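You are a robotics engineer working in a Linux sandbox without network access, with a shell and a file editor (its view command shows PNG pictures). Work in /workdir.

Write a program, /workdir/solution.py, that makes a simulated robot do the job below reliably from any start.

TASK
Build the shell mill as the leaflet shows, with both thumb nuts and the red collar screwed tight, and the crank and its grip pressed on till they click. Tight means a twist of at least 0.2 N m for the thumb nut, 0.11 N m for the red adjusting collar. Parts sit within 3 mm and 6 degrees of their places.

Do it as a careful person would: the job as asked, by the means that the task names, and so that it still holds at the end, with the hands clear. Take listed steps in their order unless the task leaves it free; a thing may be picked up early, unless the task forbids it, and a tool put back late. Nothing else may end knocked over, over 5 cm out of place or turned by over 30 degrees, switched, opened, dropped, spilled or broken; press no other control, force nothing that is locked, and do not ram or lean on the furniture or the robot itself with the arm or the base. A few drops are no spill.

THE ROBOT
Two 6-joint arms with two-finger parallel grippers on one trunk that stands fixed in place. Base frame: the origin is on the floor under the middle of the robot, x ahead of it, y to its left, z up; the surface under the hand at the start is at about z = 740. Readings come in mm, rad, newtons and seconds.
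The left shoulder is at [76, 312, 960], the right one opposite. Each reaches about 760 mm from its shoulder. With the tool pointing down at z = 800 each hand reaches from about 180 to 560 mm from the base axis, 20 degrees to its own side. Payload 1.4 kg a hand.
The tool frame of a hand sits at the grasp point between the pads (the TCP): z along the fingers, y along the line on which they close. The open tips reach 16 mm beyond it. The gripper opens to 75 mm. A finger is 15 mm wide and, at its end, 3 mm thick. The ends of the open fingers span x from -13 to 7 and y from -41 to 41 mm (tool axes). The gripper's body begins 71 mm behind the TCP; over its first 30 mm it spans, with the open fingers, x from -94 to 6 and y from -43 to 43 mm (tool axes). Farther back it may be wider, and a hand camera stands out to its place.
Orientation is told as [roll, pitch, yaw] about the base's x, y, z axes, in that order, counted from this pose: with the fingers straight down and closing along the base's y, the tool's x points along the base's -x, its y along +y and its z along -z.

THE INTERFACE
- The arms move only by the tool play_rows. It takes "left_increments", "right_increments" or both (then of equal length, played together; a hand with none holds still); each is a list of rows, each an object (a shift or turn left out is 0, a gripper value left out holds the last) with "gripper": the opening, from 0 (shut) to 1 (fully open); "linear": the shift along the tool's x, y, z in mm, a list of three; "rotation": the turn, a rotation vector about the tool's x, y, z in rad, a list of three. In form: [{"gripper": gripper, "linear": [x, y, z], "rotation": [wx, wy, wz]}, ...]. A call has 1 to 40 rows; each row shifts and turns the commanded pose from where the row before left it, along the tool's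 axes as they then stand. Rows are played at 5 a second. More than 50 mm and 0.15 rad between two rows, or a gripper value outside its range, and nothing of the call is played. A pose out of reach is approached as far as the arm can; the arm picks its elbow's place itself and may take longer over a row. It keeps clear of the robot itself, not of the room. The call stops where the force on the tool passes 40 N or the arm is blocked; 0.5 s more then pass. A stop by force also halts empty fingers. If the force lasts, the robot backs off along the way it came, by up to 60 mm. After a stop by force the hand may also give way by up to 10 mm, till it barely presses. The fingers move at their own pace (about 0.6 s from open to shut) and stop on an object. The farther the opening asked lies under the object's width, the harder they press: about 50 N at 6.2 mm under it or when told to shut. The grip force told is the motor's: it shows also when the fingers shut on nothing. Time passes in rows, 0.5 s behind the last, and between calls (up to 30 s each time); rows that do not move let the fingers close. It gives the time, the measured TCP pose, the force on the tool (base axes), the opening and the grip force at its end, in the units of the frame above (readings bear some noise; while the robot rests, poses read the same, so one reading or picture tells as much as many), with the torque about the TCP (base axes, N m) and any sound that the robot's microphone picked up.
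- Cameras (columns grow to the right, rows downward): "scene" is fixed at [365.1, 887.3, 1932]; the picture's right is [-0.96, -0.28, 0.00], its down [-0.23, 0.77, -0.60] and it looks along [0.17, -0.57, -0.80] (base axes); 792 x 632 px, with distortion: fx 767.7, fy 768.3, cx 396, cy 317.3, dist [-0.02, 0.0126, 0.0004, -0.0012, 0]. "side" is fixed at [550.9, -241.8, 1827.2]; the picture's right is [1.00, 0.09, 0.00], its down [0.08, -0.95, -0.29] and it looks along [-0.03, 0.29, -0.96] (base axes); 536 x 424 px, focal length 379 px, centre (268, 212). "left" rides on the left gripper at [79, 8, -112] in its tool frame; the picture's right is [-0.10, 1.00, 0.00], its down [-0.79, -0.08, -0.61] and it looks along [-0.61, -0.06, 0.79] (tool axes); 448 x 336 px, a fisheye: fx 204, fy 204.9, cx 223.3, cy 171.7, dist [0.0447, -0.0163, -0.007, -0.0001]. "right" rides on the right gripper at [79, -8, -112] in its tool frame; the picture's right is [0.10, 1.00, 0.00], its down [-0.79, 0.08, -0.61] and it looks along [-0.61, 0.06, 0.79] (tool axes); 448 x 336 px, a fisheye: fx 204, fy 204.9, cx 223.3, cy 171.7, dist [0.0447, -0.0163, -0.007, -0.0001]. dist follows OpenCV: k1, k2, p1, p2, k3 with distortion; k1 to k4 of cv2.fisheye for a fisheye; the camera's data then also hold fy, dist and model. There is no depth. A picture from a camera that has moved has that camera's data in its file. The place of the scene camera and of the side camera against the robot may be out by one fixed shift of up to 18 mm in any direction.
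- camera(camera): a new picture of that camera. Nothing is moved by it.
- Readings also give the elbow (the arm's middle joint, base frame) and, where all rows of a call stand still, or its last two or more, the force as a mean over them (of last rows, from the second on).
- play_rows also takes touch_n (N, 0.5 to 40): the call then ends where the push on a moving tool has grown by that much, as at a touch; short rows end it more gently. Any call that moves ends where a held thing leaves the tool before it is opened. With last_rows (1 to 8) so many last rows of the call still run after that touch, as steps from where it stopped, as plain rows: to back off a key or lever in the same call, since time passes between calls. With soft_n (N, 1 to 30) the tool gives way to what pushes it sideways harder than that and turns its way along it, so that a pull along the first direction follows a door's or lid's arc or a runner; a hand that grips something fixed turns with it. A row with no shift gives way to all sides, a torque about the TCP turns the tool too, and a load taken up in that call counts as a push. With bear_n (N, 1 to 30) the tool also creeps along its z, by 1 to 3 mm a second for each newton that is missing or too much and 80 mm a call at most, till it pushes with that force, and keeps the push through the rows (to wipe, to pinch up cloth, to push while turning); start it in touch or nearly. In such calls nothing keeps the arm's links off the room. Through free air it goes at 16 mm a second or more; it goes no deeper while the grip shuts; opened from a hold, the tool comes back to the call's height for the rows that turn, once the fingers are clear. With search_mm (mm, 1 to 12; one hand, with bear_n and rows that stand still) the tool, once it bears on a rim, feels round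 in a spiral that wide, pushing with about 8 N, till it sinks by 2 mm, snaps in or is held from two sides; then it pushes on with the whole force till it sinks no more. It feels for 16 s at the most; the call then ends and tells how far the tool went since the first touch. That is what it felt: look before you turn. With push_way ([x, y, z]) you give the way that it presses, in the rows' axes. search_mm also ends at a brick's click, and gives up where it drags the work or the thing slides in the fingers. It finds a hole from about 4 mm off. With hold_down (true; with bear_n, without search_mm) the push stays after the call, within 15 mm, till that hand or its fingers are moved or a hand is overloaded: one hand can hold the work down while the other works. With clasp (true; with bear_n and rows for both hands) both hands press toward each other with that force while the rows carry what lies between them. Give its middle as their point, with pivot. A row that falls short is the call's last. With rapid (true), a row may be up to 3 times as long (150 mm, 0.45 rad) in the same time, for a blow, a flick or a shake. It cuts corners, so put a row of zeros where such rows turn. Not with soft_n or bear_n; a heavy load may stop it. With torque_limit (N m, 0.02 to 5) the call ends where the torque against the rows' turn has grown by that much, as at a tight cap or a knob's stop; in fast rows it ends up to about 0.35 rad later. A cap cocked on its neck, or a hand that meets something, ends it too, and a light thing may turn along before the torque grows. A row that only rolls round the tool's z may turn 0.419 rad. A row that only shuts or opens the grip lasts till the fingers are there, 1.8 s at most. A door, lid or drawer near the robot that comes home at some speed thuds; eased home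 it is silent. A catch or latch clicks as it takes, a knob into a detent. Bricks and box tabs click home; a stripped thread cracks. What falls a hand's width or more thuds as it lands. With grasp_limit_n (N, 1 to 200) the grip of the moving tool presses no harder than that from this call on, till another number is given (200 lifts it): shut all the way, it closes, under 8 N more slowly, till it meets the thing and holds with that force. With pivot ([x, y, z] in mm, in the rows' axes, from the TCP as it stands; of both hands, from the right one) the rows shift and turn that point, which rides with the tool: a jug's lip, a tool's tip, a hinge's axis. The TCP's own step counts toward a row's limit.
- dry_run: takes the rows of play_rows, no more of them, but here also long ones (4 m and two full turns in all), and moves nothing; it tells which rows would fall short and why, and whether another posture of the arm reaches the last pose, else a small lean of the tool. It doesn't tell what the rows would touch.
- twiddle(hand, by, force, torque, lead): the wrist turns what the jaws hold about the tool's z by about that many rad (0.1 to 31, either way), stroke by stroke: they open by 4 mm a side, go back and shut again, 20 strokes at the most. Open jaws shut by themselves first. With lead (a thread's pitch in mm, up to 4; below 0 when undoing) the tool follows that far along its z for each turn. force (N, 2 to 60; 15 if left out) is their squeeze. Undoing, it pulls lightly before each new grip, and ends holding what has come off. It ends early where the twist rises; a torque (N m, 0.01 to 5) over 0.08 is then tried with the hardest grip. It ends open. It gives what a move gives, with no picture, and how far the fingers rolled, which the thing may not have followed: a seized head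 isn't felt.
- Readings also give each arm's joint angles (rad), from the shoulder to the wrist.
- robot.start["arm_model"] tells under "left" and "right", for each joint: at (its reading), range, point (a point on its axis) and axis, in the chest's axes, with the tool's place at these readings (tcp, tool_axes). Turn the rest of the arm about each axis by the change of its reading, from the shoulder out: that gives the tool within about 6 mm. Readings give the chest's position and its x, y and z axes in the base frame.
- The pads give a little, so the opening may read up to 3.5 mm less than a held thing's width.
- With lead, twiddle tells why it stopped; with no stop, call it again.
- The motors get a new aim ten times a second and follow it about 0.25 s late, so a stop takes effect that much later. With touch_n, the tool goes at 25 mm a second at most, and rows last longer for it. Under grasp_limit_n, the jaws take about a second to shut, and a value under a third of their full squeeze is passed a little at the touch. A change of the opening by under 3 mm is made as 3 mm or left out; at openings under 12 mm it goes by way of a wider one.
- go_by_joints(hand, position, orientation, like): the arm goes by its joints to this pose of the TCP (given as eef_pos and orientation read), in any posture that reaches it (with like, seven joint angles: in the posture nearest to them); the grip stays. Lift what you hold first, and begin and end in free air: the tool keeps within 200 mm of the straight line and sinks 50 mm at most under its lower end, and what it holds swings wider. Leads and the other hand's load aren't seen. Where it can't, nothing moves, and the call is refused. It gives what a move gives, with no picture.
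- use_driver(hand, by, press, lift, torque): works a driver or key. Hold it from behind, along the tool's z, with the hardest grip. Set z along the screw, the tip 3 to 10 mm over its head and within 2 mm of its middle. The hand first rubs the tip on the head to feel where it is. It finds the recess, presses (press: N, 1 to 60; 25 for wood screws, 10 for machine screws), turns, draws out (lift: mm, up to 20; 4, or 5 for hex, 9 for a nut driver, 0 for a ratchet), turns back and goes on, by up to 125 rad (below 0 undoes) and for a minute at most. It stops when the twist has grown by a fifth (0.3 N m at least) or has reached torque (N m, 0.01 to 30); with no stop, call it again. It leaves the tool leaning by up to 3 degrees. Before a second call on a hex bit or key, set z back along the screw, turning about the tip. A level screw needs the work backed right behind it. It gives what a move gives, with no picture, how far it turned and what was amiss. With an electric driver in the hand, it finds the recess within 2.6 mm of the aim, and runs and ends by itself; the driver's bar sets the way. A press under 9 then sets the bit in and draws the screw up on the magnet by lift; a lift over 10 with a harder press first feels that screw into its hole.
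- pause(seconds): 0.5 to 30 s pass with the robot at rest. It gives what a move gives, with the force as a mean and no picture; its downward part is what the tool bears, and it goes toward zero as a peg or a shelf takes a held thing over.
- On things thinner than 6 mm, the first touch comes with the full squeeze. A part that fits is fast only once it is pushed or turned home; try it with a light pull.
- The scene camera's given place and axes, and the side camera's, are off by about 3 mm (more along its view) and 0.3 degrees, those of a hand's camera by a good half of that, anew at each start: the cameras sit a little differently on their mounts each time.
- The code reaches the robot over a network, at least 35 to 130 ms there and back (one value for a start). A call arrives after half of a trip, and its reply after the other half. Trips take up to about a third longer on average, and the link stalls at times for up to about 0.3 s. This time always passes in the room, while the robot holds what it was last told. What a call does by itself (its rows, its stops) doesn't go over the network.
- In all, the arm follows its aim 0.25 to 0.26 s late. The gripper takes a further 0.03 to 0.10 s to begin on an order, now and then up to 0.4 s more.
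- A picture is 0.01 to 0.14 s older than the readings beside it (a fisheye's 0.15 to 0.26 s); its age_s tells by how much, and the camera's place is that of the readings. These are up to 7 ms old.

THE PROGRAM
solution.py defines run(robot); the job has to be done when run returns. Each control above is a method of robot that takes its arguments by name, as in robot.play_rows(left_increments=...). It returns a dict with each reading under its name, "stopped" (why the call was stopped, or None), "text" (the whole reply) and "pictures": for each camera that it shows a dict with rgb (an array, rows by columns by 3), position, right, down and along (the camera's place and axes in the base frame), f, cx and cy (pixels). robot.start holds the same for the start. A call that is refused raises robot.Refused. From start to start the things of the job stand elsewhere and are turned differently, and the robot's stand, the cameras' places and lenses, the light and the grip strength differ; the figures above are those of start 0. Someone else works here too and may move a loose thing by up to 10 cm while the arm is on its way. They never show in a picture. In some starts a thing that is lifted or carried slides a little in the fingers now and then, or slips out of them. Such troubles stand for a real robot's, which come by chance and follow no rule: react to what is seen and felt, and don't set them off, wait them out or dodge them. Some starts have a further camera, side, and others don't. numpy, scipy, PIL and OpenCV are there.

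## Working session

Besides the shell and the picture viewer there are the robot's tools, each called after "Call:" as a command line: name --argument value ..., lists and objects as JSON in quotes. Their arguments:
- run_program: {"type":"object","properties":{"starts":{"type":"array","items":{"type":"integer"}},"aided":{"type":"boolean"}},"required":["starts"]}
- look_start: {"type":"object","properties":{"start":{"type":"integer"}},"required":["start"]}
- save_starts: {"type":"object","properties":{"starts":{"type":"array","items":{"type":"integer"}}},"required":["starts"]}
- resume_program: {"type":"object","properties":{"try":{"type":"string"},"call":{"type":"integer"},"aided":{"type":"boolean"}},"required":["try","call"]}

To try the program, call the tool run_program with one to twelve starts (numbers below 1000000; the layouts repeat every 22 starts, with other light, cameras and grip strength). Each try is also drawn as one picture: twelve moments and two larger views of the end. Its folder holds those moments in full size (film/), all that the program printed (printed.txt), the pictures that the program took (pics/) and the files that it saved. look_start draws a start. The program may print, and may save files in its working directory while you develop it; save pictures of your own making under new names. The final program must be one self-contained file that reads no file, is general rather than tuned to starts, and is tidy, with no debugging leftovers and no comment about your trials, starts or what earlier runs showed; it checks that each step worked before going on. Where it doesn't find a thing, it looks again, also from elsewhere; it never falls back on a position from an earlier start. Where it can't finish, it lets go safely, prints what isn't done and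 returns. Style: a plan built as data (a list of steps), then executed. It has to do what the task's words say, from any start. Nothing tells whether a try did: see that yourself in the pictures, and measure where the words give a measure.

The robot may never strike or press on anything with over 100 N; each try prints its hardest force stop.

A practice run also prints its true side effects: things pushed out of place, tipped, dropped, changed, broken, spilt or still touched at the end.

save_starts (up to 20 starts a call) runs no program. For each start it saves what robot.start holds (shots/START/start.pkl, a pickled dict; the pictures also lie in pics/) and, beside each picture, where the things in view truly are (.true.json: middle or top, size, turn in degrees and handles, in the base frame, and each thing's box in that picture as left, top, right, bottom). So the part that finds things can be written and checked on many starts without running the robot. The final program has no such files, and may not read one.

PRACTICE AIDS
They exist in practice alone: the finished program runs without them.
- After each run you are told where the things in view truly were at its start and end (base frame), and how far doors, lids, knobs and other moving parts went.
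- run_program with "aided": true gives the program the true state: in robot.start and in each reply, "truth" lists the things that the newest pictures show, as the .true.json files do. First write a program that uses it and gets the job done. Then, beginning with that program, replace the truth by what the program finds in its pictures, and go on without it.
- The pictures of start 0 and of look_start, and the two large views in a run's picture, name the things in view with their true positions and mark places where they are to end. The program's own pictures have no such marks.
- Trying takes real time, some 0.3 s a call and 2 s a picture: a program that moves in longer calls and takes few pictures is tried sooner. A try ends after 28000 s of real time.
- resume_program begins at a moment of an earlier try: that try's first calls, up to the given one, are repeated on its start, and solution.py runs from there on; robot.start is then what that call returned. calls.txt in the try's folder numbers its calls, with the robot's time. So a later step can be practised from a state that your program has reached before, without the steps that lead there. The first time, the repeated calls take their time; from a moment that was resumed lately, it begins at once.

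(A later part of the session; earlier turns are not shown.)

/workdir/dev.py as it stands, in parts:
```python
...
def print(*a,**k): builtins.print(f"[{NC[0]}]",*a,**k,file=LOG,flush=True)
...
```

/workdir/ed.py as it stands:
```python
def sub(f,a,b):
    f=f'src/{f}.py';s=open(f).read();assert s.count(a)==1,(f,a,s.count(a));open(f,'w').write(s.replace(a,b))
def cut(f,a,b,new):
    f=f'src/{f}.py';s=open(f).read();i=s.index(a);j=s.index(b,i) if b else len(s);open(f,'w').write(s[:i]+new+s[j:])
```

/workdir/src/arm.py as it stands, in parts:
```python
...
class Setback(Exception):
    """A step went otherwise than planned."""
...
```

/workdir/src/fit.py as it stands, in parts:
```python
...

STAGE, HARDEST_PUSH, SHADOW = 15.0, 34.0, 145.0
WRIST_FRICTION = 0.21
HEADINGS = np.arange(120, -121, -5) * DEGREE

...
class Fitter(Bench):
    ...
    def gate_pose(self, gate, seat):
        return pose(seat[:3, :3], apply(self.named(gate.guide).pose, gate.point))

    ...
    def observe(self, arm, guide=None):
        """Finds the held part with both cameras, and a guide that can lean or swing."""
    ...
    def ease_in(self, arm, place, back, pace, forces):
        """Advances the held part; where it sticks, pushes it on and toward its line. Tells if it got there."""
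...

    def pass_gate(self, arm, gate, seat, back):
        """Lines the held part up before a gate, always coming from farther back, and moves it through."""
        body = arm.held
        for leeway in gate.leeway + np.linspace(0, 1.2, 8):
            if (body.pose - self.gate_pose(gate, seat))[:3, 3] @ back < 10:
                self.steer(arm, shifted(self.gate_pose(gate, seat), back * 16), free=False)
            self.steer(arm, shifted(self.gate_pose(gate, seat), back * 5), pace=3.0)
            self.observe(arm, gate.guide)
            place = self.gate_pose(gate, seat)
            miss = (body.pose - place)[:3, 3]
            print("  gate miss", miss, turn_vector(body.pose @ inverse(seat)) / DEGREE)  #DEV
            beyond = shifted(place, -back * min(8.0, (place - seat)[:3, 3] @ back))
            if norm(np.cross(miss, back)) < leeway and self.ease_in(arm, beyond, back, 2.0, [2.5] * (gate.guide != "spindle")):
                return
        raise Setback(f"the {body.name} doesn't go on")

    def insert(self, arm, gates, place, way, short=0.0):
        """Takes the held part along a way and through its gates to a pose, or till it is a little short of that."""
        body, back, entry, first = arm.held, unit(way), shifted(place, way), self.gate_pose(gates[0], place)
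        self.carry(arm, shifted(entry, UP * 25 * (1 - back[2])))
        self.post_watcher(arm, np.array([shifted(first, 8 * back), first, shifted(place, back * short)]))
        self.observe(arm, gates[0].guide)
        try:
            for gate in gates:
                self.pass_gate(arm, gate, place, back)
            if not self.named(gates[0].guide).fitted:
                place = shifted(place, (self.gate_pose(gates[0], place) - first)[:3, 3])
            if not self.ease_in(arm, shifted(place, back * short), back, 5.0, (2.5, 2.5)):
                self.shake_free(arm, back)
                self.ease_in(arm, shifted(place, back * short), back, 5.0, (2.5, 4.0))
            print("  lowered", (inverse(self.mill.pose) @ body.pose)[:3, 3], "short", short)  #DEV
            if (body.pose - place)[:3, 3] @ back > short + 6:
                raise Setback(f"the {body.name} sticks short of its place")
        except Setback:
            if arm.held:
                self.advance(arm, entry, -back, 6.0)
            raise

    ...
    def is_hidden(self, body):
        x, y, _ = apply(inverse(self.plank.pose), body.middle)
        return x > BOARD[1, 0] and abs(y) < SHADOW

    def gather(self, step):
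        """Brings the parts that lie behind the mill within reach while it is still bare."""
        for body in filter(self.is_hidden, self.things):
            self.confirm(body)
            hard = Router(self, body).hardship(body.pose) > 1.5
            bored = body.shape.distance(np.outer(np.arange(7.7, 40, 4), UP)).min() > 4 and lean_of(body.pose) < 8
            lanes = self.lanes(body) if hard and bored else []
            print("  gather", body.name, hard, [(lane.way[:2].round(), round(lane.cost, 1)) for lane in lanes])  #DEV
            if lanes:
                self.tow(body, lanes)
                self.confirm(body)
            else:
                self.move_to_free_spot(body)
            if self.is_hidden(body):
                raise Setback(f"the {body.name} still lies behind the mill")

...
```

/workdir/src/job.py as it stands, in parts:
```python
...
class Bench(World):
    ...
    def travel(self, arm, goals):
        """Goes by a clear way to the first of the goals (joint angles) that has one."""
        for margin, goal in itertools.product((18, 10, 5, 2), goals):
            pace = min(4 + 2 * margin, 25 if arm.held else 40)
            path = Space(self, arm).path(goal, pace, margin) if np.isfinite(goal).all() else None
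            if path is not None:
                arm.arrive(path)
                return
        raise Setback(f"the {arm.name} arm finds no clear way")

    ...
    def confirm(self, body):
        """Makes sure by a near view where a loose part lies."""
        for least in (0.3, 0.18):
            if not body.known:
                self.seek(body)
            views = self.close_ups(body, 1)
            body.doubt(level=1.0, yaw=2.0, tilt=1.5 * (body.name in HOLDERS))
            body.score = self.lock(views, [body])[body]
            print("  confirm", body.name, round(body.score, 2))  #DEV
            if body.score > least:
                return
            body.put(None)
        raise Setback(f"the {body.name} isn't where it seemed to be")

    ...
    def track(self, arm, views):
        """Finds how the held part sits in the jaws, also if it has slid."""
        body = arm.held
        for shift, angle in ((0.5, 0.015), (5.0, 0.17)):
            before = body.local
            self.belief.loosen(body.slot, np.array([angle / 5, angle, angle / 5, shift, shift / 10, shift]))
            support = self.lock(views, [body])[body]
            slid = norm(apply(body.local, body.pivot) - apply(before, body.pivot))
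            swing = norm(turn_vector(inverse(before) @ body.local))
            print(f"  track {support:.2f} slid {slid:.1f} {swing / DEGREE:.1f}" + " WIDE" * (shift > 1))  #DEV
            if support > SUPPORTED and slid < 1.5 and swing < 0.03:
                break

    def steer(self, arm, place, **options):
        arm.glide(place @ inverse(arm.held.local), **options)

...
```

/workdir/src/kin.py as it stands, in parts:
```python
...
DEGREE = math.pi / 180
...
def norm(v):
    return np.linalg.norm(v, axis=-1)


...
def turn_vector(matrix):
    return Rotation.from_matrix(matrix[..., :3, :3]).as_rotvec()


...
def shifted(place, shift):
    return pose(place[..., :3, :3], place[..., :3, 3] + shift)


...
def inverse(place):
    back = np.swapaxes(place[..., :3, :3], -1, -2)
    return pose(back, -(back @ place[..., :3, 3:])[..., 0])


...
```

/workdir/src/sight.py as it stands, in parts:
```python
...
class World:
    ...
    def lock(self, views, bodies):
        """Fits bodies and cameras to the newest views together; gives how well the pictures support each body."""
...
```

```bash
cd /workdir && cat src/belief.py src/sight.py
```

```text
# ---------------------------------------------------------------- what is believed, and how surely

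class Belief:
    """One Kalman filter over the errors of the arms, the cameras and the parts."""

    def __init__(self):
        self.cov, self.members = np.zeros((0, 0)), []

    def enrol(self, member, doubt):
        self.members.append(member)
        self.cov = block_diag(self.cov, np.diag(np.square(doubt)))
        return slice(len(self.cov) - len(doubt), len(self.cov))

    def widen(self, slot, columns):
        """Columns over one member's errors, as columns over all errors."""
        out = np.zeros((len(columns), len(self.cov)))
        out[:, slot] = columns
        return out

    def nudge(self, change):
        for member in self.members:
            if change[member.slot].any():
                member.nudge(change[member.slot])

    def loosen(self, slot, doubt, keep=1.0):
        """Keeps a share of some errors and adds new ones: spreads, or a matrix with one column for each cause."""
        doubt = np.diag(doubt) if np.ndim(doubt) == 1 else doubt
        self.cov[slot] *= keep
        self.cov[:, slot] *= keep
        self.cov[slot, slot] += doubt @ doubt.T

    def recast(self, slot, link):
        """Replaces some errors by a linear mix of all errors."""
        self.cov[slot] = link @ self.cov
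        self.cov[:, slot] = self.cov @ link.T

    def fuse(self, link, weight, pull):
        """Takes in a measurement of link @ errors, given in information form."""
        shared = self.cov @ link.T
        gain = shared @ np.linalg.inv(np.eye(len(link)) + weight @ link @ shared)
        self.cov -= gain @ weight @ shared.T
        self.cov = (self.cov + self.cov.T) / 2
        self.nudge(gain @ pull)

    def measure(self, link, misses, doubt):
        weight = np.diag(1 / np.square(doubt))
        self.fuse(link, weight, weight @ misses)


def spin(axes, origin, point):
    """Columns of (turn, shift of the point) for turns round axes through an origin."""
    return np.hstack([axes, np.cross(axes, point - origin)]).T


def slide(axes):
    return np.hstack([np.zeros_like(axes), axes]).T


def spreads(tilt=0.0, yaw=0.0, level=0.0, height=0.0):
    """Doubts in degrees and millimetres, as spreads of a turn and a shift."""
    return np.array([tilt * DEGREE, tilt * DEGREE, yaw * DEGREE, level, level, height])


class Body:
    """A rigid thing; its pose is kept in the frame of its holder, which is a hand or the mill, or else in the base frame."""

    def __init__(self, belief, name, kind, place=None):
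        self.belief, self.name, self.kind = belief, name, kind
        self.shape = kind.shape if kind else None
        self.pivot = self.shape.middle if kind else np.zeros(3)
        self.local, self.holder, self.score, self.last_seen, self.clicked = place, None, 1.0, None, False
        self.slot = belief.enrol(self, np.zeros(6))

    @property
    def known(self):
        return self.local is not None

    @property
    def fitted(self):
        return isinstance(self.holder, Body)

    @property
    def pose(self):
        return self.holder.pose @ self.local if self.holder else self.local

    @property
    def middle(self):
        return apply(self.pose, self.pivot)

    def nudge(self, change):
        if self.known:
            self.local = shifted(turned(self.local, change[:3], apply(self.local, self.pivot)), change[3:])

    def motion(self, point):
        """How the body's turn and the place of a point on it follow from the errors."""
        axes = self.holder.pose[:3, :3].T if self.holder else np.eye(3)
        own = self.belief.widen(self.slot, np.hstack([spin(axes, self.middle, point), slide(axes)]))
        return own + self.holder.motion(point) if self.holder else own

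    def doubt(self, keep=1.0, **doubts):
        """Adds doubt about the pose of a body at rest, which tilts about its origin."""
        lever = self.local[:3, :3] @ self.pivot if self.known else np.zeros(3)
        causes = np.hstack([spin(np.eye(3), 0.0, lever), slide(np.eye(3))])
        self.belief.loosen(self.slot, causes * spreads(**doubts), keep)

    def put(self, place, **doubts):
        """Forgets what was believed and starts from this pose in the base frame (None: not known)."""
        self.last_seen = self.middle if self.known else self.last_seen
        self.holder = self.holder if self.fitted and place is not None else None
        self.local = inverse(self.holder.pose) @ place if self.holder else place
        self.doubt(keep=0.0, **doubts)

    def hand_to(self, holder):
        """From now on the body rides with this holder, or with None stays where it is."""
        place, link = self.pose, self.motion(self.middle)
        if holder:
            back = holder.pose[:3, :3].T
            place, link = inverse(holder.pose) @ place, block_diag(back, back) @ (link - holder.motion(self.middle))
        self.belief.recast(self.slot, link)
        self.local, self.holder = place, holder


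# How an arm differs from its readings: each error's expected values and spreads (rad, mm, rad per N m).
ARM_ERRORS = {
    "offset": ([0] * 6, [0.015, 0.012, 0.008, 0.065, 0.02, 0.025]),
    "gain": ([0] * 6, [0.004] * 6),
    "sag": ([0, 6e-4, 3e-4, 6e-3, 7e-3, 0], [0, 6e-4, 6e-4, 6e-3, 6e-3, 6e-3]),
    "lash": ([0.0027, 0, 0, 0, 0, 0], [0.001, 0, 0, 5e-4, 0.001, 0.001]),
    "play": ([0] * 6, [0.0012, 0.001, 0.001, 0.002, 0.002, 0.002]),
    "stand": ([0, 0, 0], [22.0, 16.0, 8.0]),
    "lean": ([0, -0.013], [0.005, 0.006]),
    "tip": ([1.8, 0, -1.8], [1.5] * 3),
    "lens turn": ([0] * 3, [0.004] * 3),
    "lens shift": ([0] * 3, [1.8] * 3),
}
MID_JOINTS = np.array([0.4, 0.5, 1.7, 0.4, 1.57, 0.0])
LINK_MASSES = np.array([0.0, 1.3, 1.0, 0.45, 0.4, 0.7])


def gravity_torques(hand, joints, load):
    """What the links' weight and a load (kg) at the TCP put on each joint, in N m."""
    points, axes, tool = frames_for(hand, joints)
    hand_points = apply(tool, [[-CRANKED, 0, -150], [-CRANKED, 0, -80], [0, 0, 5]])
    centres = np.concatenate([(points[..., :4, :] + points[..., 1:5, :]) / 2, hand_points], -2)
    borne = np.triu(np.tile(np.append(LINK_MASSES, load), (6, 1)))
    moments = borne @ centres - borne.sum(1)[:, None] * points
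    return dot(np.cross(moments, -9.81e-3 * UP), axes)


class ArmModel:
    """Turns an arm's readings into the true pose of its hand and camera."""

    def __init__(self, belief, name, reading, mount):
        self.belief, self.name, self.mount = belief, name, mount
        self.values, doubt = (np.concatenate(column).astype(float) for column in zip(*ARM_ERRORS.values()))
        ends = np.cumsum([len(values) for values, _ in ARM_ERRORS.values()])
        self.error = dict(zip(ARM_ERRORS, np.split(self.values, ends)))
        self.slot = belief.enrol(self, doubt)
        play_end = self.slot.start + ends[list(ARM_ERRORS).index("play")]
        self.play_slot = slice(play_end - 6, play_end)
        self.motors, self.slack, self.held = joints_for(name, reading), np.zeros(6), None
        self.refresh()

    @property
    def pose(self):
        return self.tool

    @property
    def load(self):
        return self.held.kind.mass if self.held else 0.0

    def factors(self, motors, slack):
        """What the first five errors are multiplied by, joint by joint."""
        return np.broadcast_arrays(1.0, motors - MID_JOINTS, gravity_torques(self.name, motors, self.load), slack, 1.0)

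    def bend(self, motors, slack):
        """How far the links stand from where the motors are read."""
        return sum(factor * values for factor, values in zip(self.factors(motors, slack), self.error.values()))

    def refresh(self):
        self.base = shifted(turned(pose(), [*self.error["lean"], 0], SHOULDER[self.name]), self.error["stand"])
        self.joints = self.motors + self.bend(self.motors, self.slack)
        self.points, self.axes, self.tool = self.frames(self.joints)
        self.camera = self.tool @ self.mount @ pose(turn(self.error["lens turn"]), self.error["lens shift"])

    def frames(self, joints):
        points, axes, tool = frames_for(self.name, joints)
        return apply(self.base, points), axes @ self.base[:3, :3].T, self.base @ tool @ pose(position=self.error["tip"])

    def joints_at(self, tool):
        return joints_for(self.name, inverse(self.base) @ tool @ pose(position=-self.error["tip"]))

    def nudge(self, change):
        self.values += change
        self.refresh()

    def motion(self, point, lens=False):
        """How the hand's turn and the place of a point on it (or on its camera) follow from the errors."""
        joints, eye = spin(self.axes, self.points, point), self.camera[:3, :3].T * lens
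        columns = [joints * factor for factor in self.factors(self.motors, self.slack)]
        columns += [slide(np.eye(3)), spin(np.eye(3)[:2], SHOULDER[self.name], point), slide(self.tool[:3, :3].T),
                    spin(eye, self.camera[:3, 3], point), slide(eye)]
        return self.belief.widen(self.slot, np.hstack(columns))

    def slack_along(self, path):
        """Which side of its backlash each link lies on, as the motors go through these angles."""
        slack = [self.slack]
        for step in np.diff(np.vstack([self.motors, path]), axis=0):
            slack.append(np.clip(slack[-1] - step / 0.003, -1, 1))
        return np.array(slack[1:])

    def moved(self, path):
        """Takes note that the motors went through these angles."""
        keep = math.exp(-norm(np.diff(np.vstack([self.motors, path]), axis=0)).sum() / 0.6)
        self.motors, self.slack = path[-1], self.slack_along(path)[-1]
        self.error["play"] *= keep
        self.belief.loosen(self.play_slot, np.array(ARM_ERRORS["play"][1]) * math.sqrt(1 - keep ** 2), keep)
        self.refresh()


# ---------------------------------------------------------------- matching shapes to pictures

SUPPORTED = 0.25


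class Sight:
    """The edges of a placed shape that a view shows."""

    def __init__(self, view, shape, place, blockers=(), spacing=2.5):
        self.view, self.middle, eye = view, apply(place, shape.middle), view.pose[:3, 3]
        self.range = norm(self.middle - eye)
        self.scale = self.range / view.focal[0]
        points, ways = shape.edges(apply(inverse(place), eye), spacing * self.scale)
        points, ways = apply(place, points), ways @ place[:3, :3].T
        uv, slopes = view.slopes(points)
        keep = np.flatnonzero(view.shows(uv))
        keep = keep[unhidden(eye, points[keep], blockers)]
        self.share = len(keep) / max(len(points), 1)
        self.points, self.uv, self.slopes = points[keep], uv[keep], slopes[keep]
        self.normals = unit(np.einsum("nij,nj->ni", self.slopes, ways[keep])[:, ::-1] * [1, -1])

    @cached_property
    def flow(self):
        """How each pixel moves with a turn and a shift of the shape (n x 2 x 6)."""
        return np.concatenate([np.cross((self.points - self.middle)[:, None], self.slopes), self.slopes], 2)

    @cached_property
    def floor(self):
        """The covariance of what no number of edge points can settle: errors of shape, light and lens."""
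        size = max(norm(self.uv.std(0)), 1.0)
        ray = unit(self.middle - self.view.pose[:3, 3])
        return block_diag(np.eye(3) * (0.25 / size) ** 2,
                          np.eye(3) * (0.08 + 0.15 * self.scale) ** 2 + np.outer(ray, ray) * (0.3 * self.range / size) ** 2)

    def gather(self, move, reach):
        """Finds the picture's edges near where the shape's lie after a move."""
        self.rows = np.einsum("ni,nij->nj", self.normals, self.flow)
        offsets, self.strengths = self.view.edge_marks(self.uv + self.flow @ move, self.normals, reach)
        self.offsets = offsets + (self.rows @ move)[:, None]

    def weigh(self, move, blur):
        """What the edges near a move tell about the move, in information form."""
        odds = self.strengths * np.exp(-0.5 * ((self.offsets - (self.rows @ move)[:, None]) / blur) ** 2)
        total = odds.sum(1)
        self.support = np.minimum(total, 1).mean()
        weighted = self.rows.T * total / (total + 0.3) / (0.3 + blur) ** 2
        weight, pull = weighted @ self.rows, weighted @ (dot(odds, self.offsets) / (total + 1e-9))
        damping = np.linalg.inv(np.eye(6) + weight @ self.floor)
        return damping @ weight, damping @ pull


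def support_by(sights):
    return sum(sight.support * len(sight.uv) for sight in sights) / max(sum(len(sight.uv) for sight in sights), 1)


def unhidden(eye, points, blockers):
    """Which points the eye sees past the blockers, given as (shape, pose)."""
    seen, reach, rays = np.ones(len(points), bool), norm(points - eye), unit(points - eye)
    if len(points) and len(blockers):
        middles = np.array([place[:3, :3] @ shape.middle + place[:3, 3] for shape, place in blockers]) - eye
        radii = np.array([shape.radius for shape, _ in blockers])
        along = rays @ middles.T
        nearest = np.clip(along, 0, reach[:, None])
        near = dot(middles, middles) - nearest * (2 * along - nearest) < radii ** 2
        for index in np.flatnonzero(near.any(0)):
            (shape, place), tested = blockers[index], np.flatnonzero(near[:, index] & seen)
            depth = shape.cast((eye - place[:3, 3]) @ place[:3, :3], rays[tested] @ place[:3, :3])[0]
            seen[tested] = depth > reach[tested] - 1.5
    return seen


def refine(views, shape, place, things, doubt):
    """Fits a shape's pose to views whose cameras are taken as right; gives the pose and its support."""
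    blockers, cov, support = [(thing.shape, thing.pose) for thing in things], np.diag(doubt ** 2), 0.0
    for blurs in ((1.8, 1.4, 1.1), (1.1, 0.8, 0.7, 0.7)):
        sights = [sight for view in views if len((sight := Sight(view, shape, place, blockers + view.hands)).uv) > 7]
        if not sights:
            break
        move = np.zeros(6)
        for sight in sights:
            sight.gather(move, 4.0)
        for blur in blurs:
            weight, pull = (sum(terms) for terms in zip(*(sight.weigh(move, blur) for sight in sights)))
            move = cov @ np.linalg.solve(np.eye(6) + weight @ cov, pull)
        place = shifted(turned(place, move[:3], sights[0].middle), move[3:])
        support = support_by(sights)
    return place, support


def root_of(cov):
    values, vectors = np.linalg.eigh(cov)
    return vectors * np.sqrt(np.maximum(values, 0))


def anneal(score, sway, blurs, random, crowd=500):
    """The best standard-normal numbers by a score; one unit of each moves the pixels by its sway."""
    draws = random.normal(size=(crowd * (6 if sway.max() > 8 else 2), len(sway))) * 1.3
    draws[0] = 0
    for blur in blurs:
        best = draws[np.argsort(0.003 * dot(draws, draws) - score(draws.astype(np.float32), blur))[:30]]
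        steps = random.normal(size=(crowd, len(sway))) / np.sqrt(4 + 2 * (sway / blur) ** 2)
        draws = np.vstack([best, best[(random.random(crowd) ** 2 * 30).astype(int)] + steps])
    return best[0]


class FixedCamera(Body):
    """A camera in the room; like an arm, it tells its pose and how that follows from the errors."""

    def __init__(self, belief, name, picture):
        super().__init__(belief, name, None, View(name, picture).told)
        self.doubt(tilt=0.5, yaw=0.5, level=12.0, height=12.0)

    @property
    def camera(self):
        return self.pose

    def motion(self, point, lens=True):
        return super().motion(point)


class World:
    """The arms, the cameras and the things on the bench, kept up to date from pictures."""

    def __init__(self, robot, names):
        self.robot, self.belief, self.random = robot, Belief(), np.random.default_rng(0)
        self.arms = {hand: Arm(self, hand) for hand in SIDE}
        self.cameras = {name: self.arms.get(name) or FixedCamera(self.belief, name, picture)
                        for name, picture in robot.start["pictures"].items()}
        self.mill, self.plank = Body(self.belief, "base", MILL), Body(self.belief, "board", PLANK)
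        self.parts = {name: Body(self.belief, name, KINDS[name.split()[-1]]) for name in names}
        self.sockets = Body(self.belief, "sockets", SOCKETS)
        self.leaflet, self.setbacks = ([-160.0, -120.0], [260.0, 115.0]), 0

    @property
    def things(self):
        return [body for body in (self.mill, self.sockets, *self.parts.values()) if body.known]

    def named(self, name):
        return {"base": self.mill, "sockets": self.sockets, **self.parts}[name]

    def other(self, arm):
        return next(each for each in self.arms.values() if each is not arm)

    def whims(self, count):
        """Random costs that grow with each setback, so that a new attempt goes another way."""
        return self.random.normal(size=count) * 0.5 * min(self.setbacks, 4) if self.setbacks else 0.0

    def floor(self, points):
        """The height of the table, the board or the mill's foot plate under points."""
        def over(body, low, high):
            flat = apply(inverse(body.pose), points)[..., :2]
            return np.all((flat > low) & (flat < high), -1)

        return self.plank.pose[2, 3] - BOARD_THICKNESS * ~over(self.plank, *BOARD) + PLATE_THICKNESS * over(self.mill, *PLATE)

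    def open_air(self, points):
        """How far points lie over the bench and short of the leaflet."""
        x, y, z = np.moveaxis(apply(inverse(self.plank.pose), points), -1, 0)
        return np.minimum(points[..., 2] - self.floor(points), np.interp(y, *self.leaflet) + LEAFLET_LEAN * z - x)

    def hands(self):
        return [each for arm in self.arms.values() for each in arm.hand_at(arm.tool)]

    def sight(self, view, body):
        view.pose = self.cameras[view.name].camera
        others = [(thing.shape, thing.pose) for thing in (self.plank, *self.things) if thing is not body]
        return Sight(view, body.shape, body.pose, others + self.hands())

    def snap(self, name):
        time.sleep(0.3)
        view = View(name, self.robot.camera(camera=name)["pictures"][name])
        if name in self.arms:
            self.arms[name].moved([self.arms[name].motors_at(view.told @ inverse(self.arms[name].mount))])
        view.pose, view.hands = self.cameras[name].camera, self.hands()
        return view

    def lock(self, views, bodies):
        """Fits bodies and cameras to the newest views together; gives how well the pictures support each body."""
        belief, change = self.belief, np.zeros(len(self.belief.cov))
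        for breadth in (1.0, 0.35, 0.12, 0.0):
            owners = {sight: body for view in views for body in bodies if len((sight := self.sight(view, body)).uv) > 7}
            if not owners:
                belief.nudge(-change)
                return dict.fromkeys(bodies, 0.0)
            link = np.vstack([body.motion(sight.middle) - self.cameras[sight.view.name].motion(sight.middle, lens=True)
                              for sight, body in owners.items()])
            cov = link @ belief.cov @ link.T
            move, travel = self.rough_move(list(owners), root_of(cov) * breadth)
            if travel < 3.0:
                break
            step = belief.cov @ link.T @ np.linalg.solve(cov + 1e-9 * np.diag(np.diag(cov) + 1e-6), move)
            belief.nudge(step)
            change += step
        belief.nudge(-change)
        made = link @ change
        for sight, own in zip(owners, move.reshape(-1, 6)):
            sight.gather(own, 4.0)
        for blur in (1.5, 1.1, 0.8, 0.6, 0.6):
            weights, pulls = zip(*(sight.weigh(own, blur) for sight, own in zip(owners, move.reshape(-1, 6))))
            trusted = np.repeat([sight.support > SUPPORTED for sight in owners], 6)
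            weight = block_diag(*weights) * trusted
            pull = np.concatenate(pulls) * trusted + weight @ made
            move = cov @ np.linalg.solve(np.eye(len(cov)) + weight @ cov, pull) - made
        belief.fuse(link, weight, pull)
        for view in views:
            view.pose = self.cameras[view.name].camera
        return {body: support_by([sight for sight in owners if owners[sight] is body]) for body in bodies}

    def rough_move(self, sights, root):
        """Searches the moves that the doubts allow; gives the best one and how many pixels it spans."""
        stride = 1 + sum(len(sight.uv) for sight in sights) // 300
        marks = [(sight.view, sight.uv[::stride], sight.normals[::stride], sight.flow[::stride] @ own)
                 for sight, own in zip(sights, np.split(root, len(sights)))]
        across = np.vstack([np.einsum("ni,nij->nj", normals, flow) for _, _, normals, flow in marks])
        _, sway, ways = np.linalg.svd(across / math.sqrt(len(across)), full_matrices=False)
        if sway[0] < 0.8:
            return np.zeros(len(root)), 0.0
        sway, ways = sway[sway > 0.3][:7], ways[sway > 0.3][:7]
        marks = [(view, np.float32(uv), normals, np.float32(flow @ ways.T).reshape(-1, len(sway)).T)
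                 for view, uv, normals, flow in marks]

        def score(draws, blur):
            return sum(view.edge_score(uv + (draws @ flow).reshape(len(draws), -1, 2), normals, blur).sum(1)
                       for view, uv, normals, flow in marks) / len(across)

        best = anneal(score, sway, [b for b in np.repeat(BLURS, 2) if b < 1.6 * sway[0]], self.random)
        return root @ (best @ ways), norm(best * sway)

    def in_view(self, view, body):
        middle = apply(inverse(view.pose), body.middle)
        size = body.shape.radius / norm(middle) * view.focal[0]
        return size > 8 and view.shows(view.pixels(middle), -size / 2)

    def look(self, name, skip=()):
        """Takes a picture and places the camera by the things that are known to stand still."""
        view = self.snap(name)
        marks = [body for body in self.things if not body.holder and body not in skip and self.in_view(view, body)]
        view.supports = self.lock([view], [self.plank] + marks)
        return view

    def find_mill(self, view):
        """Searches a view for the mill's base on its board; gives how well it fits and its pose."""
        best = pose(position=[520.0, 0.0, 749.0])
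        for span, step, yaws, blur in ((220, 5.0, range(-12, 13, 6), 5.0), (25, 2.0, range(-4, 5), 2.5),
                                       (5, 0.5, np.arange(-1, 1.1, 0.25), 2.5)):
            line = np.arange(-span, span + 0.1, step)
            shifts, found = np.array(list(itertools.product(line, line, [0.0]))), []
            for yaw in yaws:
                place = best @ pose(yawed(yaw * DEGREE))
                scores = 0.0
                for kind, worth in ((MILL, 1.0), (PLANK, 0.3)):
                    sight = Sight(view, kind.shape, place, spacing=10.0)
                    if len(sight.uv):
                        uv = view.project(sight.points + shifts[:, None])
                        scores = scores + worth * (view.edge_score(uv, sight.normals, blur) * view.shows(uv)).mean(1)
                found.append((np.max(scores), shifted(place, shifts[np.argmax(scores)])))
            fit, best = max(found, key=lambda each: each[0])
        return fit, best
```

```bash
cd /workdir && cat src/find.py; cat ed.py; python3 -c "import pyflakes" ; python3 -c "import pylint"; which ruff black flake8
```

```text
# ---------------------------------------------------------------- finding loose parts

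# Mean and spread of log(red / green), log(blue / green) and log(green), counted from the board's colour.
PAINTS = {
    "board": ((0.0, 0.0, 0.0), (0.04, 0.045, 0.18)),
    "table": ((0.13, -0.13, -0.28), (0.05, 0.08, 0.18)),
    "wood": ((0.18, -0.2, -0.45), (0.09, 0.11, 0.45)),
    "steel": ((-0.05, 0.12, -0.4), (0.11, 0.18, 0.5)),
    "grey": ((-0.16, 0.31, -0.3), (0.07, 0.09, 0.35)),
    "white": ((-0.16, 0.28, 0.35), (0.08, 0.1, 0.3)),
    "brass": ((0.14, -0.72, -0.45), (0.12, 0.24, 0.5)),
    "yellow": ((-0.01, -0.5, 0.05), (0.06, 0.2, 0.3)),
    "orange": ((0.45, -0.36, -0.35), (0.12, 0.16, 0.4)),
    "red": ((0.8, 0.12, -0.8), (0.2, 0.12, 0.4)),
    "green": ((-0.68, -0.1, -0.7), (0.25, 0.09, 0.45)),
    "blue": ((-0.35, 0.65, -0.8), (0.15, 0.2, 0.4)),
}
PAINT = {name: index for index, name in enumerate(PAINTS)}
BENCH = np.array([[-276.0, -600.0], [260.0, 560.0]])
COMPASS = np.array([swung(swung(*np.eye(3)[:2], 2.39996 * k)[0], UP, math.asin(k / 60))[0] for k in np.arange(-59.5, 60)])
EDGE_SAMPLES, PAINT_SAMPLES = 44, 16


def lattice(low, high, step):
    """Points of a level grid, as an array of rows by columns by 3."""
    x, y = np.meshgrid(*(np.arange(a, b + 0.1, step) for a, b in zip(low, high)), indexing="ij")
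    return np.stack([x, y, 0 * x], -1)


def sample(image, uv, layer=()):
    rows, columns = image.shape[-2:]
    return image[(*layer, *(np.clip(uv[..., k] + 0.5, 0, end - 1).astype(np.int32) for k, end in ((1, rows), (0, columns))))]


@cache
def aspects(shape):
    """For each direction of the compass: points on edges, points a little along these, and painted points."""
    points, paints, count = [], [], np.arange(300)
    for direction in COMPASS:
        eye = shape.middle + 300 * direction
        edges, ways = shape.edges(eye, 1.5)
        disc = swung(*np.linalg.svd(direction[None])[2][1:], 2.39996 * count)[0] * np.sqrt(count / 300)[:, None]
        rays = unit(shape.middle + shape.radius * disc - eye)
        depth, solid = shape.cast(eye, rays)
        hits = np.flatnonzero(np.isfinite(depth))
        hits = hits[np.linspace(0, len(hits) - 1, PAINT_SAMPLES).astype(int)]
        pick = np.linspace(0, len(edges) - 1, EDGE_SAMPLES).astype(int)
        points.append(np.vstack([edges[pick], edges[pick] + ways[pick], eye + rays[hits] * depth[hits, None]]))
        paints.append([PAINT[shape.solids[index].paint] for index in solid[hits]])
    return np.array(points, np.float32), np.array(paints)


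@dataclass
class Offer:
    """A pose in which a shape may lie."""
    score: float
    shape: Shape
    place: np.ndarray
    doubts: dict

    def meets(self, other):
        return (self.shape.distance(apply(inverse(self.place) @ other.place, other.shape.skin)) < 3).mean() > 0.05


class Chart:
    """A view with the odds of each paint at each pixel, and the pixels that nothing known covers."""

    def __init__(self, world, view):
        self.view, eye = view, view.pose[:3, 3]
        pixels = lattice((0, 0), np.array(view.rgb.shape[:2]) - 1, 2)[..., 1::-1] + 0.5
        self.rays = view.rays(pixels) @ view.pose[:3, :3].T
        self.open = view.shows(pixels)
        for shape, place in view.hands + [(thing.shape, thing.pose) for thing in world.things]:
            self.cover(shape, place)
        shades = np.log(cv2.GaussianBlur(view.rgb.astype(np.float32), (0, 0), 0.7) + 12)
        uv = view.project(apply(world.plank.pose, lattice(*BOARD, 20).reshape(-1, 3)))
        uv = uv[sample(self.free, uv)]
        if len(uv):
            shades -= np.median(sample(shades.transpose(2, 0, 1), uv, [slice(None)]), 1)
        tints = shades @ np.array([[1, 0, 0], [-1, -1, 1], [0, 1, 0]], np.float32)
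        odds = np.array([np.exp(-0.5 * (((tints - np.float32(mean)) / np.float32(spread)) ** 2).sum(-1)) / math.prod(spread)
                         for mean, spread in PAINTS.values()])
        self.paints = (255 * odds / (odds + 0.5 * (odds[0] + odds[1]) + 4)).astype(np.uint8)
        angle, strength = view.edges
        ground = eye + self.rays * (eye[2] - world.plank.pose[2, 3]) / np.maximum(-self.rays[..., 2:], 1e-3)
        on_table = apply(inverse(world.plank.pose), ground)[..., 0] > BENCH[0, 0]
        strength = np.clip(strength / 20 - 0.3, 0, 1) * self.free * on_table.repeat(2, 0).repeat(2, 1)
        total, *aligned = (cv2.GaussianBlur(strength * part, (0, 0), 5) for part in (1, np.cos(2 * angle), np.sin(2 * angle)))
        self.busy = total - 0.75 * np.hypot(*aligned)

    def cover(self, shape, place):
        eye = apply(inverse(place), self.view.pose[:3, 3])
        self.open[self.open] = np.isinf(shape.cast(eye, self.rays[self.open] @ place[:3, :3])[0])
        self.free = cv2.erode(self.open.repeat(2, 0).repeat(2, 1).astype(np.uint8), np.ones((5, 5))) > 0


class Finder:
    """Finds loose parts in several views by their paint and their edges."""

    def __init__(self, world, views):
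        self.world, self.charts = world, [Chart(world, view) for view in views]
        self.grid = apply(world.plank.pose, lattice(*BENCH, 4))
        self.grid[..., 2] = world.floor(self.grid) + 12
        self.pixels = [view.project(self.grid) for view in views]
        self.nearness = [(300 / norm(self.grid - view.pose[:3, 3])) ** 4 for view in views]
        pale = self.from_above([chart.paints[[PAINT["grey"], PAINT["white"]]].max(0) / 255 for chart in self.charts], 1e-3)
        pale = cv2.morphologyEx((pale > 0.5).astype(np.uint8), cv2.MORPH_CLOSE, np.ones((5, 9)))
        _, labels, stats, _ = cv2.connectedComponentsWithStats(cv2.morphologyEx(pale, cv2.MORPH_OPEN, np.ones((9, 19))))
        self.clutter = (labels > 0) & (stats[labels, cv2.CC_STAT_AREA] > 400)

    def leaflet(self):
        """Along the mill's y: how far behind the mill the table is free."""
        x, y = (np.arange(low, high + 0.1, 4) for low, high in BENCH.T)
        behind = np.where(self.clutter & (x[:, None] > BOARD[1, 0]) & (y > -300), x[:, None], x[-1]).min(0)
        return y, cv2.erode(behind[None], np.ones((1, 11)))[0] - 4

    def weights(self):
        return np.array([sample(chart.free, uv) for chart, uv in zip(self.charts, self.pixels)]) * self.nearness

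    def from_above(self, images, caution=0.2):
        """One image for each chart, merged into a map of the bench."""
        weights = self.weights()
        return (weights * [sample(image, uv) for image, uv in zip(images, self.pixels)]).sum(0) / (weights.sum(0) + caution)

    def spots(self, shape, count):
        """Where a shape was last seen and the places that look most like it, each with the charts that show it best."""
        painted = self.from_above([chart.paints[PAINT[shape.solids[0].paint]] / 255 for chart in self.charts])
        busy = self.from_above([chart.busy for chart in self.charts]) * (1 - cv2.dilate(self.clutter * 1.0, np.ones((13, 13))))
        heat = cv2.GaussianBlur((painted + 0.03) * busy, (0, 0), shape.radius / 10, borderType=cv2.BORDER_CONSTANT)
        for body in self.world.parts.values():
            if body.shape is shape and body.last_seen is not None and not body.known:
                heat.flat[norm((self.grid - body.last_seen)[..., :2]).argmin()] += 1
                count += 1
        for _ in range(count):
            spot = self.grid.reshape(-1, 3)[heat.argmax()]
            near = norm(self.grid - spot) < 0.7 * shape.radius + 16
            heat[near] = 0
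            yield spot, [self.charts[index] for index in np.argsort(-self.weights()[:, near].sum(1))[:3]]

    def lay(self, shape, rest, numbers):
        """Poses on the bench for rows of x, y, yaw and a tilt that counts only across a step."""
        places = pose(yawed(numbers[:, 2]) @ rest, numbers[:, :3] * [1, 1, 0]) @ pose(position=-shape.middle)
        skin = shape.skin[::1 + len(shape.skin) // 70]
        points = apply(places, skin)
        heights = self.world.floor(points)
        slope = ((heights.mean(1, keepdims=True) - heights)[..., None] * points).mean(1).round(3) * [1, 1, 0]
        downhill = np.sign(slope) * (abs(slope) == abs(slope).max(1, keepdims=True))
        rotations = turn(np.cross(UP, downhill) * numbers[:, 3:]) @ places[:, :3, :3]
        places = pose(rotations, numbers[:, :3] * [1, 1, 0]) @ pose(position=-shape.middle)
        points = apply(places, skin)
        return shifted(places, UP * (self.world.floor(points) - points[..., 2]).max(1, keepdims=True))

    @staticmethod
    def score(shape, places, charts, blur):
        """How well the charts back each of these poses."""
        (points, paints), sums, counts = aspects(shape), 0.0, 0.3
        for chart in charts:
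            view = chart.view
            aspect = ((apply(inverse(places), [view.pose[:3, 3]])[:, 0] - shape.middle) @ COMPASS.T).argmax(1)
            local = (inverse(view.pose) @ places).astype(np.float32)
            uv = view.pixels(points[aspect] @ local[:, :3, :3].transpose(0, 2, 1) + local[:, None, :3, 3])
            edges, ahead, painted = np.split(uv, [EDGE_SAMPLES, 2 * EDGE_SAMPLES], 1)
            signs = (view.edge_score(edges, (ahead - edges)[..., ::-1] * [1, -1], blur),
                     sample(chart.paints, painted, [paints[aspect]]) / 255)
            free = sample(chart.free, edges), sample(chart.free, painted)
            sums = sums + np.array([(sign * shown).mean(1) for sign, shown in zip(signs, free)])
            counts = counts + np.array([shown.mean(1) for shown in free])
        edges, paint = sums / counts
        return (edges + 0.02 * blur) * (paint + 0.5)

    def search(self, shape, rest, spot, charts, crowd):
        """The score and the pose of the best fit near a spot, for a shape that lies on one of its sides."""
        random = self.world.random
        numbers = random.normal([*spot[:2], 0, 0.2], [2 + 0.22 * shape.radius] * 2 + [9, 0.35],
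                                (int(crowd * (2 + shape.radius / 8)), 4))
        for blur in (5.0, 2.5, 2.5, 2.5, 1.2, 1.2)[int(shape.radius < 25):]:
            places = self.lay(shape, rest, numbers)
            scores = self.score(shape, places, charts, blur)
            best = numbers[np.argsort(-scores)[:crowd // 5]]
            steps = random.normal(size=(crowd, 4)) * [1, 1, 2 / shape.radius, 2 / shape.radius] * blur * 0.6
            numbers = np.vstack([best, best[(random.random(crowd) ** 2 * len(best)).astype(int)] + steps])
        return scores.max(), places[scores.argmax()]

    def offer(self, shape, place, charts):
        outline = apply(place, shape.middle + (shape.skin - shape.middle) * (1 + 3 / shape.radius))
        loose = np.ptp(self.world.floor(outline)) > 1 or abs(place[2, 2]) < 0.9
        doubts = dict(tilt=5.0, height=1.5) if loose else dict(tilt=0.3, height=0.2)
        place, support = refine([chart.view for chart in charts], shape, place, [self.world.plank, *self.world.things],
                                spreads(yaw=6.0, level=3.0, **doubts))
        score = (self.score(shape, place[None], charts, 1.2)[0] + support) / 2
        on_table = apply(inverse(self.world.plank.pose) @ place, shape.middle)[0] > BENCH[0, 0]
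        return Offer(on_table * score * (0.95 + 0.05 * place[2, 2]), shape, place, doubts)

    def offers(self, kind, count, rounds):
        """The best fits of a kind at each of its likeliest spots."""
        tries = [(self.search(kind.shape, rest, spot, charts, 50), rest, spot, charts)
                 for spot, charts in self.spots(kind.shape, count) for rest in kind.rests]
        bar = 0.6 * max(score for (score, _), *_ in tries)
        for (score, place), rest, spot, charts in tries:
            if score > bar:
                yield self.offer(kind.shape, place, charts)
                for _ in range(rounds):
                    yield self.offer(kind.shape, self.search(kind.shape, rest, spot, charts, 120)[1], charts)

    def share_out(self, bodies, count, rounds, least):
        """Gives each body a site of its own, so that together they fit best."""
        offers = [offer for kind in dict.fromkeys(body.kind for body in bodies) for offer in self.offers(kind, count, rounds)]
        sites, best, scores = [], {}, np.zeros((len(bodies), len(offers) + len(bodies)))
        for offer in sorted(offers, key=lambda offer: -offer.score):
            site = next((index for index, first in enumerate(sites) if first.meets(offer)), len(sites))
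            if site == len(sites):
                sites.append(offer)
            for row, body in enumerate(bodies):
                if body.shape is offer.shape:
                    scores[row, site] = best.setdefault((row, site), offer).score
        for row, site in zip(*linear_sum_assignment(-np.maximum(scores, 0.22))):
            body = bodies[row]
            body.score = scores[row, site]
            if body.score > least:
                body.put(best[row, site].place, level=1.5, yaw=120 / body.shape.radius, **best[row, site].doubts)
                for chart in self.charts:
                    chart.cover(body.shape, body.pose)

    def find(self, bodies):
        """Places the large parts first, and among these the clearest first, as each find hides false leads."""
        for radius, *thoroughness in ((30, 4, 1, 0.46), (0, 5, 1, 0.46), (0, 5, 2, 0.36), (0, 4, 5, 0.22)):
            self.share_out([body for body in bodies if not body.known and body.shape.radius > radius], *thoroughness)
def sub(f,a,b):
    f=f'src/{f}.py';s=open(f).read();assert s.count(a)==1,(f,a,s.count(a));open(f,'w').write(s.replace(a,b))
def cut(f,a,b,new):
    f=f'src/{f}.py';s=open(f).read();i=s.index(a);j=s.index(b,i) if b else len(s);open(f,'w').write(s[:i]+new+s[j:])Traceback (most recent call last):
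  File "<string>", line 1, in <module>
    import pyflakes
ModuleNotFoundError: No module named 'pyflakes'
Traceback (most recent call last):
  File "<string>", line 1, in <module>
    import pylint
ModuleNotFoundError: No module named 'pylint'
which: no ruff in (/usr/local/sbin:/usr/local/bin:/usr/sbin:/usr/bin:/sbin:/bin)
which: no black in (/usr/local/sbin:/usr/local/bin:/usr/sbin:/usr/bin:/sbin:/bin)
which: no flake8 in (/usr/local/sbin:/usr/local/bin:/usr/sbin:/usr/bin:/sbin:/bin)
```

```bash
cd /workdir; cp -r src old/src_036; python3 - <<'E'
from ed import *
cut('fit','    def pass_gate','    def insert','''    def pass_gate(self, arm, gate, seat, back):
        """Lines the held part up before a gate and moves it through: by turns from a standstill and with a run-up."""
        body, run_up = arm.held, False
        for leeway in gate.leeway + np.linspace(0, 1.2, 8):
            place = self.gate_pose(gate, seat)
            if (body.pose - place)[:3, 3] @ back < 10:
                self.steer(arm, shifted(place, back * RUN_UP), free=False)
            self.steer(arm, shifted(place, back * 5), pace=3.0)
            self.observe(arm, gate.guide)
            place = self.gate_pose(gate, seat)
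            print("  gate miss", (body.pose - place)[:3, 3], turn_vector(body.pose @ inverse(seat)) / DEGREE, run_up)  #DEV
            if norm(np.cross((body.pose - place)[:3, 3], back)) > leeway:
                continue
            beyond = shifted(place, -back * min(8.0, (place - seat)[:3, 3] @ back))
            if run_up:
                self.steer(arm, shifted(place, back * RUN_UP))
                self.steer(arm, beyond, pace=3.0, free=False)
            if self.ease_in(arm, beyond, back, 2.0, () if gate.guide == "spindle" else (2.5,)):
                return
            run_up = not run_up
        raise Setback(f"the {body.name} doesn't go on")

''')
sub('fit','STAGE, HARDEST_PUSH, SHADOW = 15.0, 34.0, 145.0\nWRIST_FRICTION = 0.21\n','''STAGE, RUN_UP = 15.0, 16.0
SHADOW = 145.0  # half the width of the strip behind the mill that the built mill shuts off
HARDEST_PUSH = 34.0
WRIST_FRICTION = 0.21  # how much of a twist reading (N m) may be the joints' own friction
''')
sub('fit','''            support = self.lock(views, [body])[body]
            print(f"  guide {support:.2f}", apply''','''            self.lock(views, [body])
            print(f"  guide", apply''')
sub('fit','''        """Brings the parts that lie behind the mill within reach while it is still bare."""
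        for body in filter(self.is_hidden, self.things):
''','''        """Brings the parts that lie behind the mill nearer while it is still bare; leaves those that won't come."""
        hidden = [body for body in self.things if self.is_hidden(body) and self.setbacks < 6]
        for body in reversed(hidden) if self.setbacks % 2 else hidden:
''')
sub('job','''itertools.product((18, 10, 5, 2), goals):
            pace = min(4 + 2 * margin, 25 if arm.held else 40)''','''itertools.product((18, 10, 5, 2, 0, -2)[:4 + self.setbacks // 2], goals):
            pace = np.clip(4 + 2 * margin, 8, 25 if arm.held else 40)''')
sub('job','''"""Goes by a clear way to the first of the goals (joint angles) that has one."""''','''"""Goes by the roomiest way to one of the goals (joint angles); after repeated setbacks a tight one will do."""''')
E
awk 'length>120 && !/#DEV/{print FILENAME":"FNR": "$0}' src/*.py
```

```text
src/arm.py:82:         self.lag.anchor.put(read_pose(reply, self.name), tilt=2 * doubt, yaw=2 * doubt, level=6 * doubt, height=6 * doubt)
src/arm.py:109:             reply = self.reply = self.world.robot.play_rows(**{self.name + "_increments": rows[first:first + 40]}, **options)
src/arm.py:111:             halt = reply["stopped"] or next((line for line in reply["text"].splitlines() if "out of reach" in line), None)
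src/belief.py:66:     """A rigid thing; its pose is kept in the frame of its holder, which is a hand or the mill, or else in the base frame."""
src/find.py:22: COMPASS = np.array([swung(swung(*np.eye(3)[:2], 2.39996 * k)[0], UP, math.asin(k / 60))[0] for k in np.arange(-59.5, 60)])
src/find.py:34:     return image[(*layer, *(np.clip(uv[..., k] + 0.5, 0, end - 1).astype(np.int32) for k, end in ((1, rows), (0, columns))))]
src/find.py:83:         odds = np.array([np.exp(-0.5 * (((tints - np.float32(mean)) / np.float32(spread)) ** 2).sum(-1)) / math.prod(spread)
src/find.py:90:         total, *aligned = (cv2.GaussianBlur(strength * part, (0, 0), 5) for part in (1, np.cos(2 * angle), np.sin(2 * angle)))
src/find.py:108:         pale = self.from_above([chart.paints[[PAINT["grey"], PAINT["white"]]].max(0) / 255 for chart in self.charts], 1e-3)
src/find.py:125:         return (weights * [sample(image, uv) for image, uv in zip(images, self.pixels)]).sum(0) / (weights.sum(0) + caution)
src/find.py:130:         busy = self.from_above([chart.busy for chart in self.charts]) * (1 - cv2.dilate(self.clutter * 1.0, np.ones((13, 13))))
src/find.py:209:         offers = [offer for kind in dict.fromkeys(body.kind for body in bodies) for offer in self.offers(kind, count, rounds)]
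src/fit.py:159:         height = max((self.gate_pose(step.gates[0], rest) - rest)[2, 3] + 20, self.headroom(self.parts[step.part], rest))
src/fit.py:205:         fits = [refine(views, body.shape, place, self.things, spreads(tilt=4, yaw=6, level=2, height=2)) for place in places]
src/fit.py:219:         self.check_mill([self.view(self.nearer_arm(middle), [middle], lambda offsets: norm(offsets - [-200, 0, 200]) / 50)])
src/fit.py:220:         if not body.known and body.last_seen is not None and norm((body.last_seen - self.seat_of(step)[:3, 3])[:2]) < 60:
src/fit.py:242:         costs[tried] += abs(joints[tried, 4] - 1.57) - Space(self, arm, [body]).room(joints[tried], arm.gap + SPARE_GAP) / 4
src/fit.py:254:         """Stops for the spindle in the bore of a part, whose ways tow the part along the table to where it is easy to take."""
src/fit.py:443:         """Makes a stroke in a firm grip, twisting ever harder till the part withstands a twist; gives the twists felt."""
src/job.py:172:         others = np.vstack([apply(thing.pose, thing.shape.skin) for thing in self.things if thing is not body] + list(keep_clear))
src/job.py:311:             return router.first_move(start, self.halts(body, tipped, keep_clear), lambda: self.halts(body, rests, keep_clear))
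src/parts.py:4: # The mill's frame lies under the spindle's socket, on the board's top; the board's frame is where the mill's is at first.
src/parts.py:83: SOCKETS = Kind([tube("brown", 4.5, 12, 0, 16, HOLDERS["spindle"]), tube("brown", 6.5, 14.5, 0, 20, HOLDERS["brush"])], 1)
src/plan.py:62:         room = (np.minimum(self.tree.query(balls, distance_upper_bound=80)[0], self.world.open_air(balls) + 3) - LINK_RADII - 5).min(1)
src/plan.py:67:         platform = np.hstack([platform_distance(ends) - sizes - 12, 4 * platform_distance(apply(tool, bounds) - 10 * UP) - 40])
src/plan.py:70:         apart = (cdist(balls.reshape(-1, 3), self.other) - self.other_radii).min(1).reshape(len(balls), -1) - LINK_RADII - 10
src/plan.py:101:                  self.nearest(tools, (-40, 0, -55), 100, lambda points, index: hand_distance(points, gaps[index]), enough)]
src/plan.py:105:                       self.nearest(places, shape.middle, shape.radius, lambda points, _: shape.distance(points), enough)]
src/plan.py:118:         shifts = [UP * up + inward * back for up, back in ((40, 0), (0, 60), (90, 0), (50, 70), (150, 20), (110, 90), (40, 140),
src/plan.py:140:         routes = [[start, a, *middle, b, goal] for a in self.detours(start) for b in self.detours(goal) for middle in middles]
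src/plan.py:164:         blockers = [(body.shape, body.pose) for body in self.world.things if body not in (subject, arm.held, other.held)]
src/plan.py:170:             return costs[index] - 4 * np.mean(shown & unhidden(camera[:3, 3], points, blockers + arm.hand_at(tools[index])))
src/plan.py:192:         rooms = np.array([hand_distance(apply(inverse(self.tools[index]), kind.shape.skin), self.widths[index] + 3).min()
src/plan.py:209:     """A pose in which a part is taken or left, the way to it, from how far off it may slide there, and the push it needs."""
src/plan.py:261:                 tools = shifted((stop.place @ self.grasps.tools[batch])[:, None], np.outer(offs, stop.way / length)).reshape(-1, 4, 4)
src/plan.py:265:                     own = hand_distance(apply(inverse(tools) @ stop.place, skin).reshape(-1, 3), np.repeat(gaps, len(skin)))
src/plan.py:313:                 best = min(best, self.checked_chain([[start], *[between_stops] * count, goals]), key=lambda each: each[0])
src/plan.py:318:         take, leave = (np.where(self.grasps.family == family, self.costs[stop][side], np.inf).argmin() for stop in stops[:2])
src/sight.py:34:                           np.eye(3) * (0.08 + 0.15 * self.scale) ** 2 + np.outer(ray, ray) * (0.3 * self.range / size) ** 2)
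src/sight.py:155:         return self.plank.pose[2, 3] - BOARD_THICKNESS * ~over(self.plank, *BOARD) + PLATE_THICKNESS * over(self.mill, *PLATE)
```

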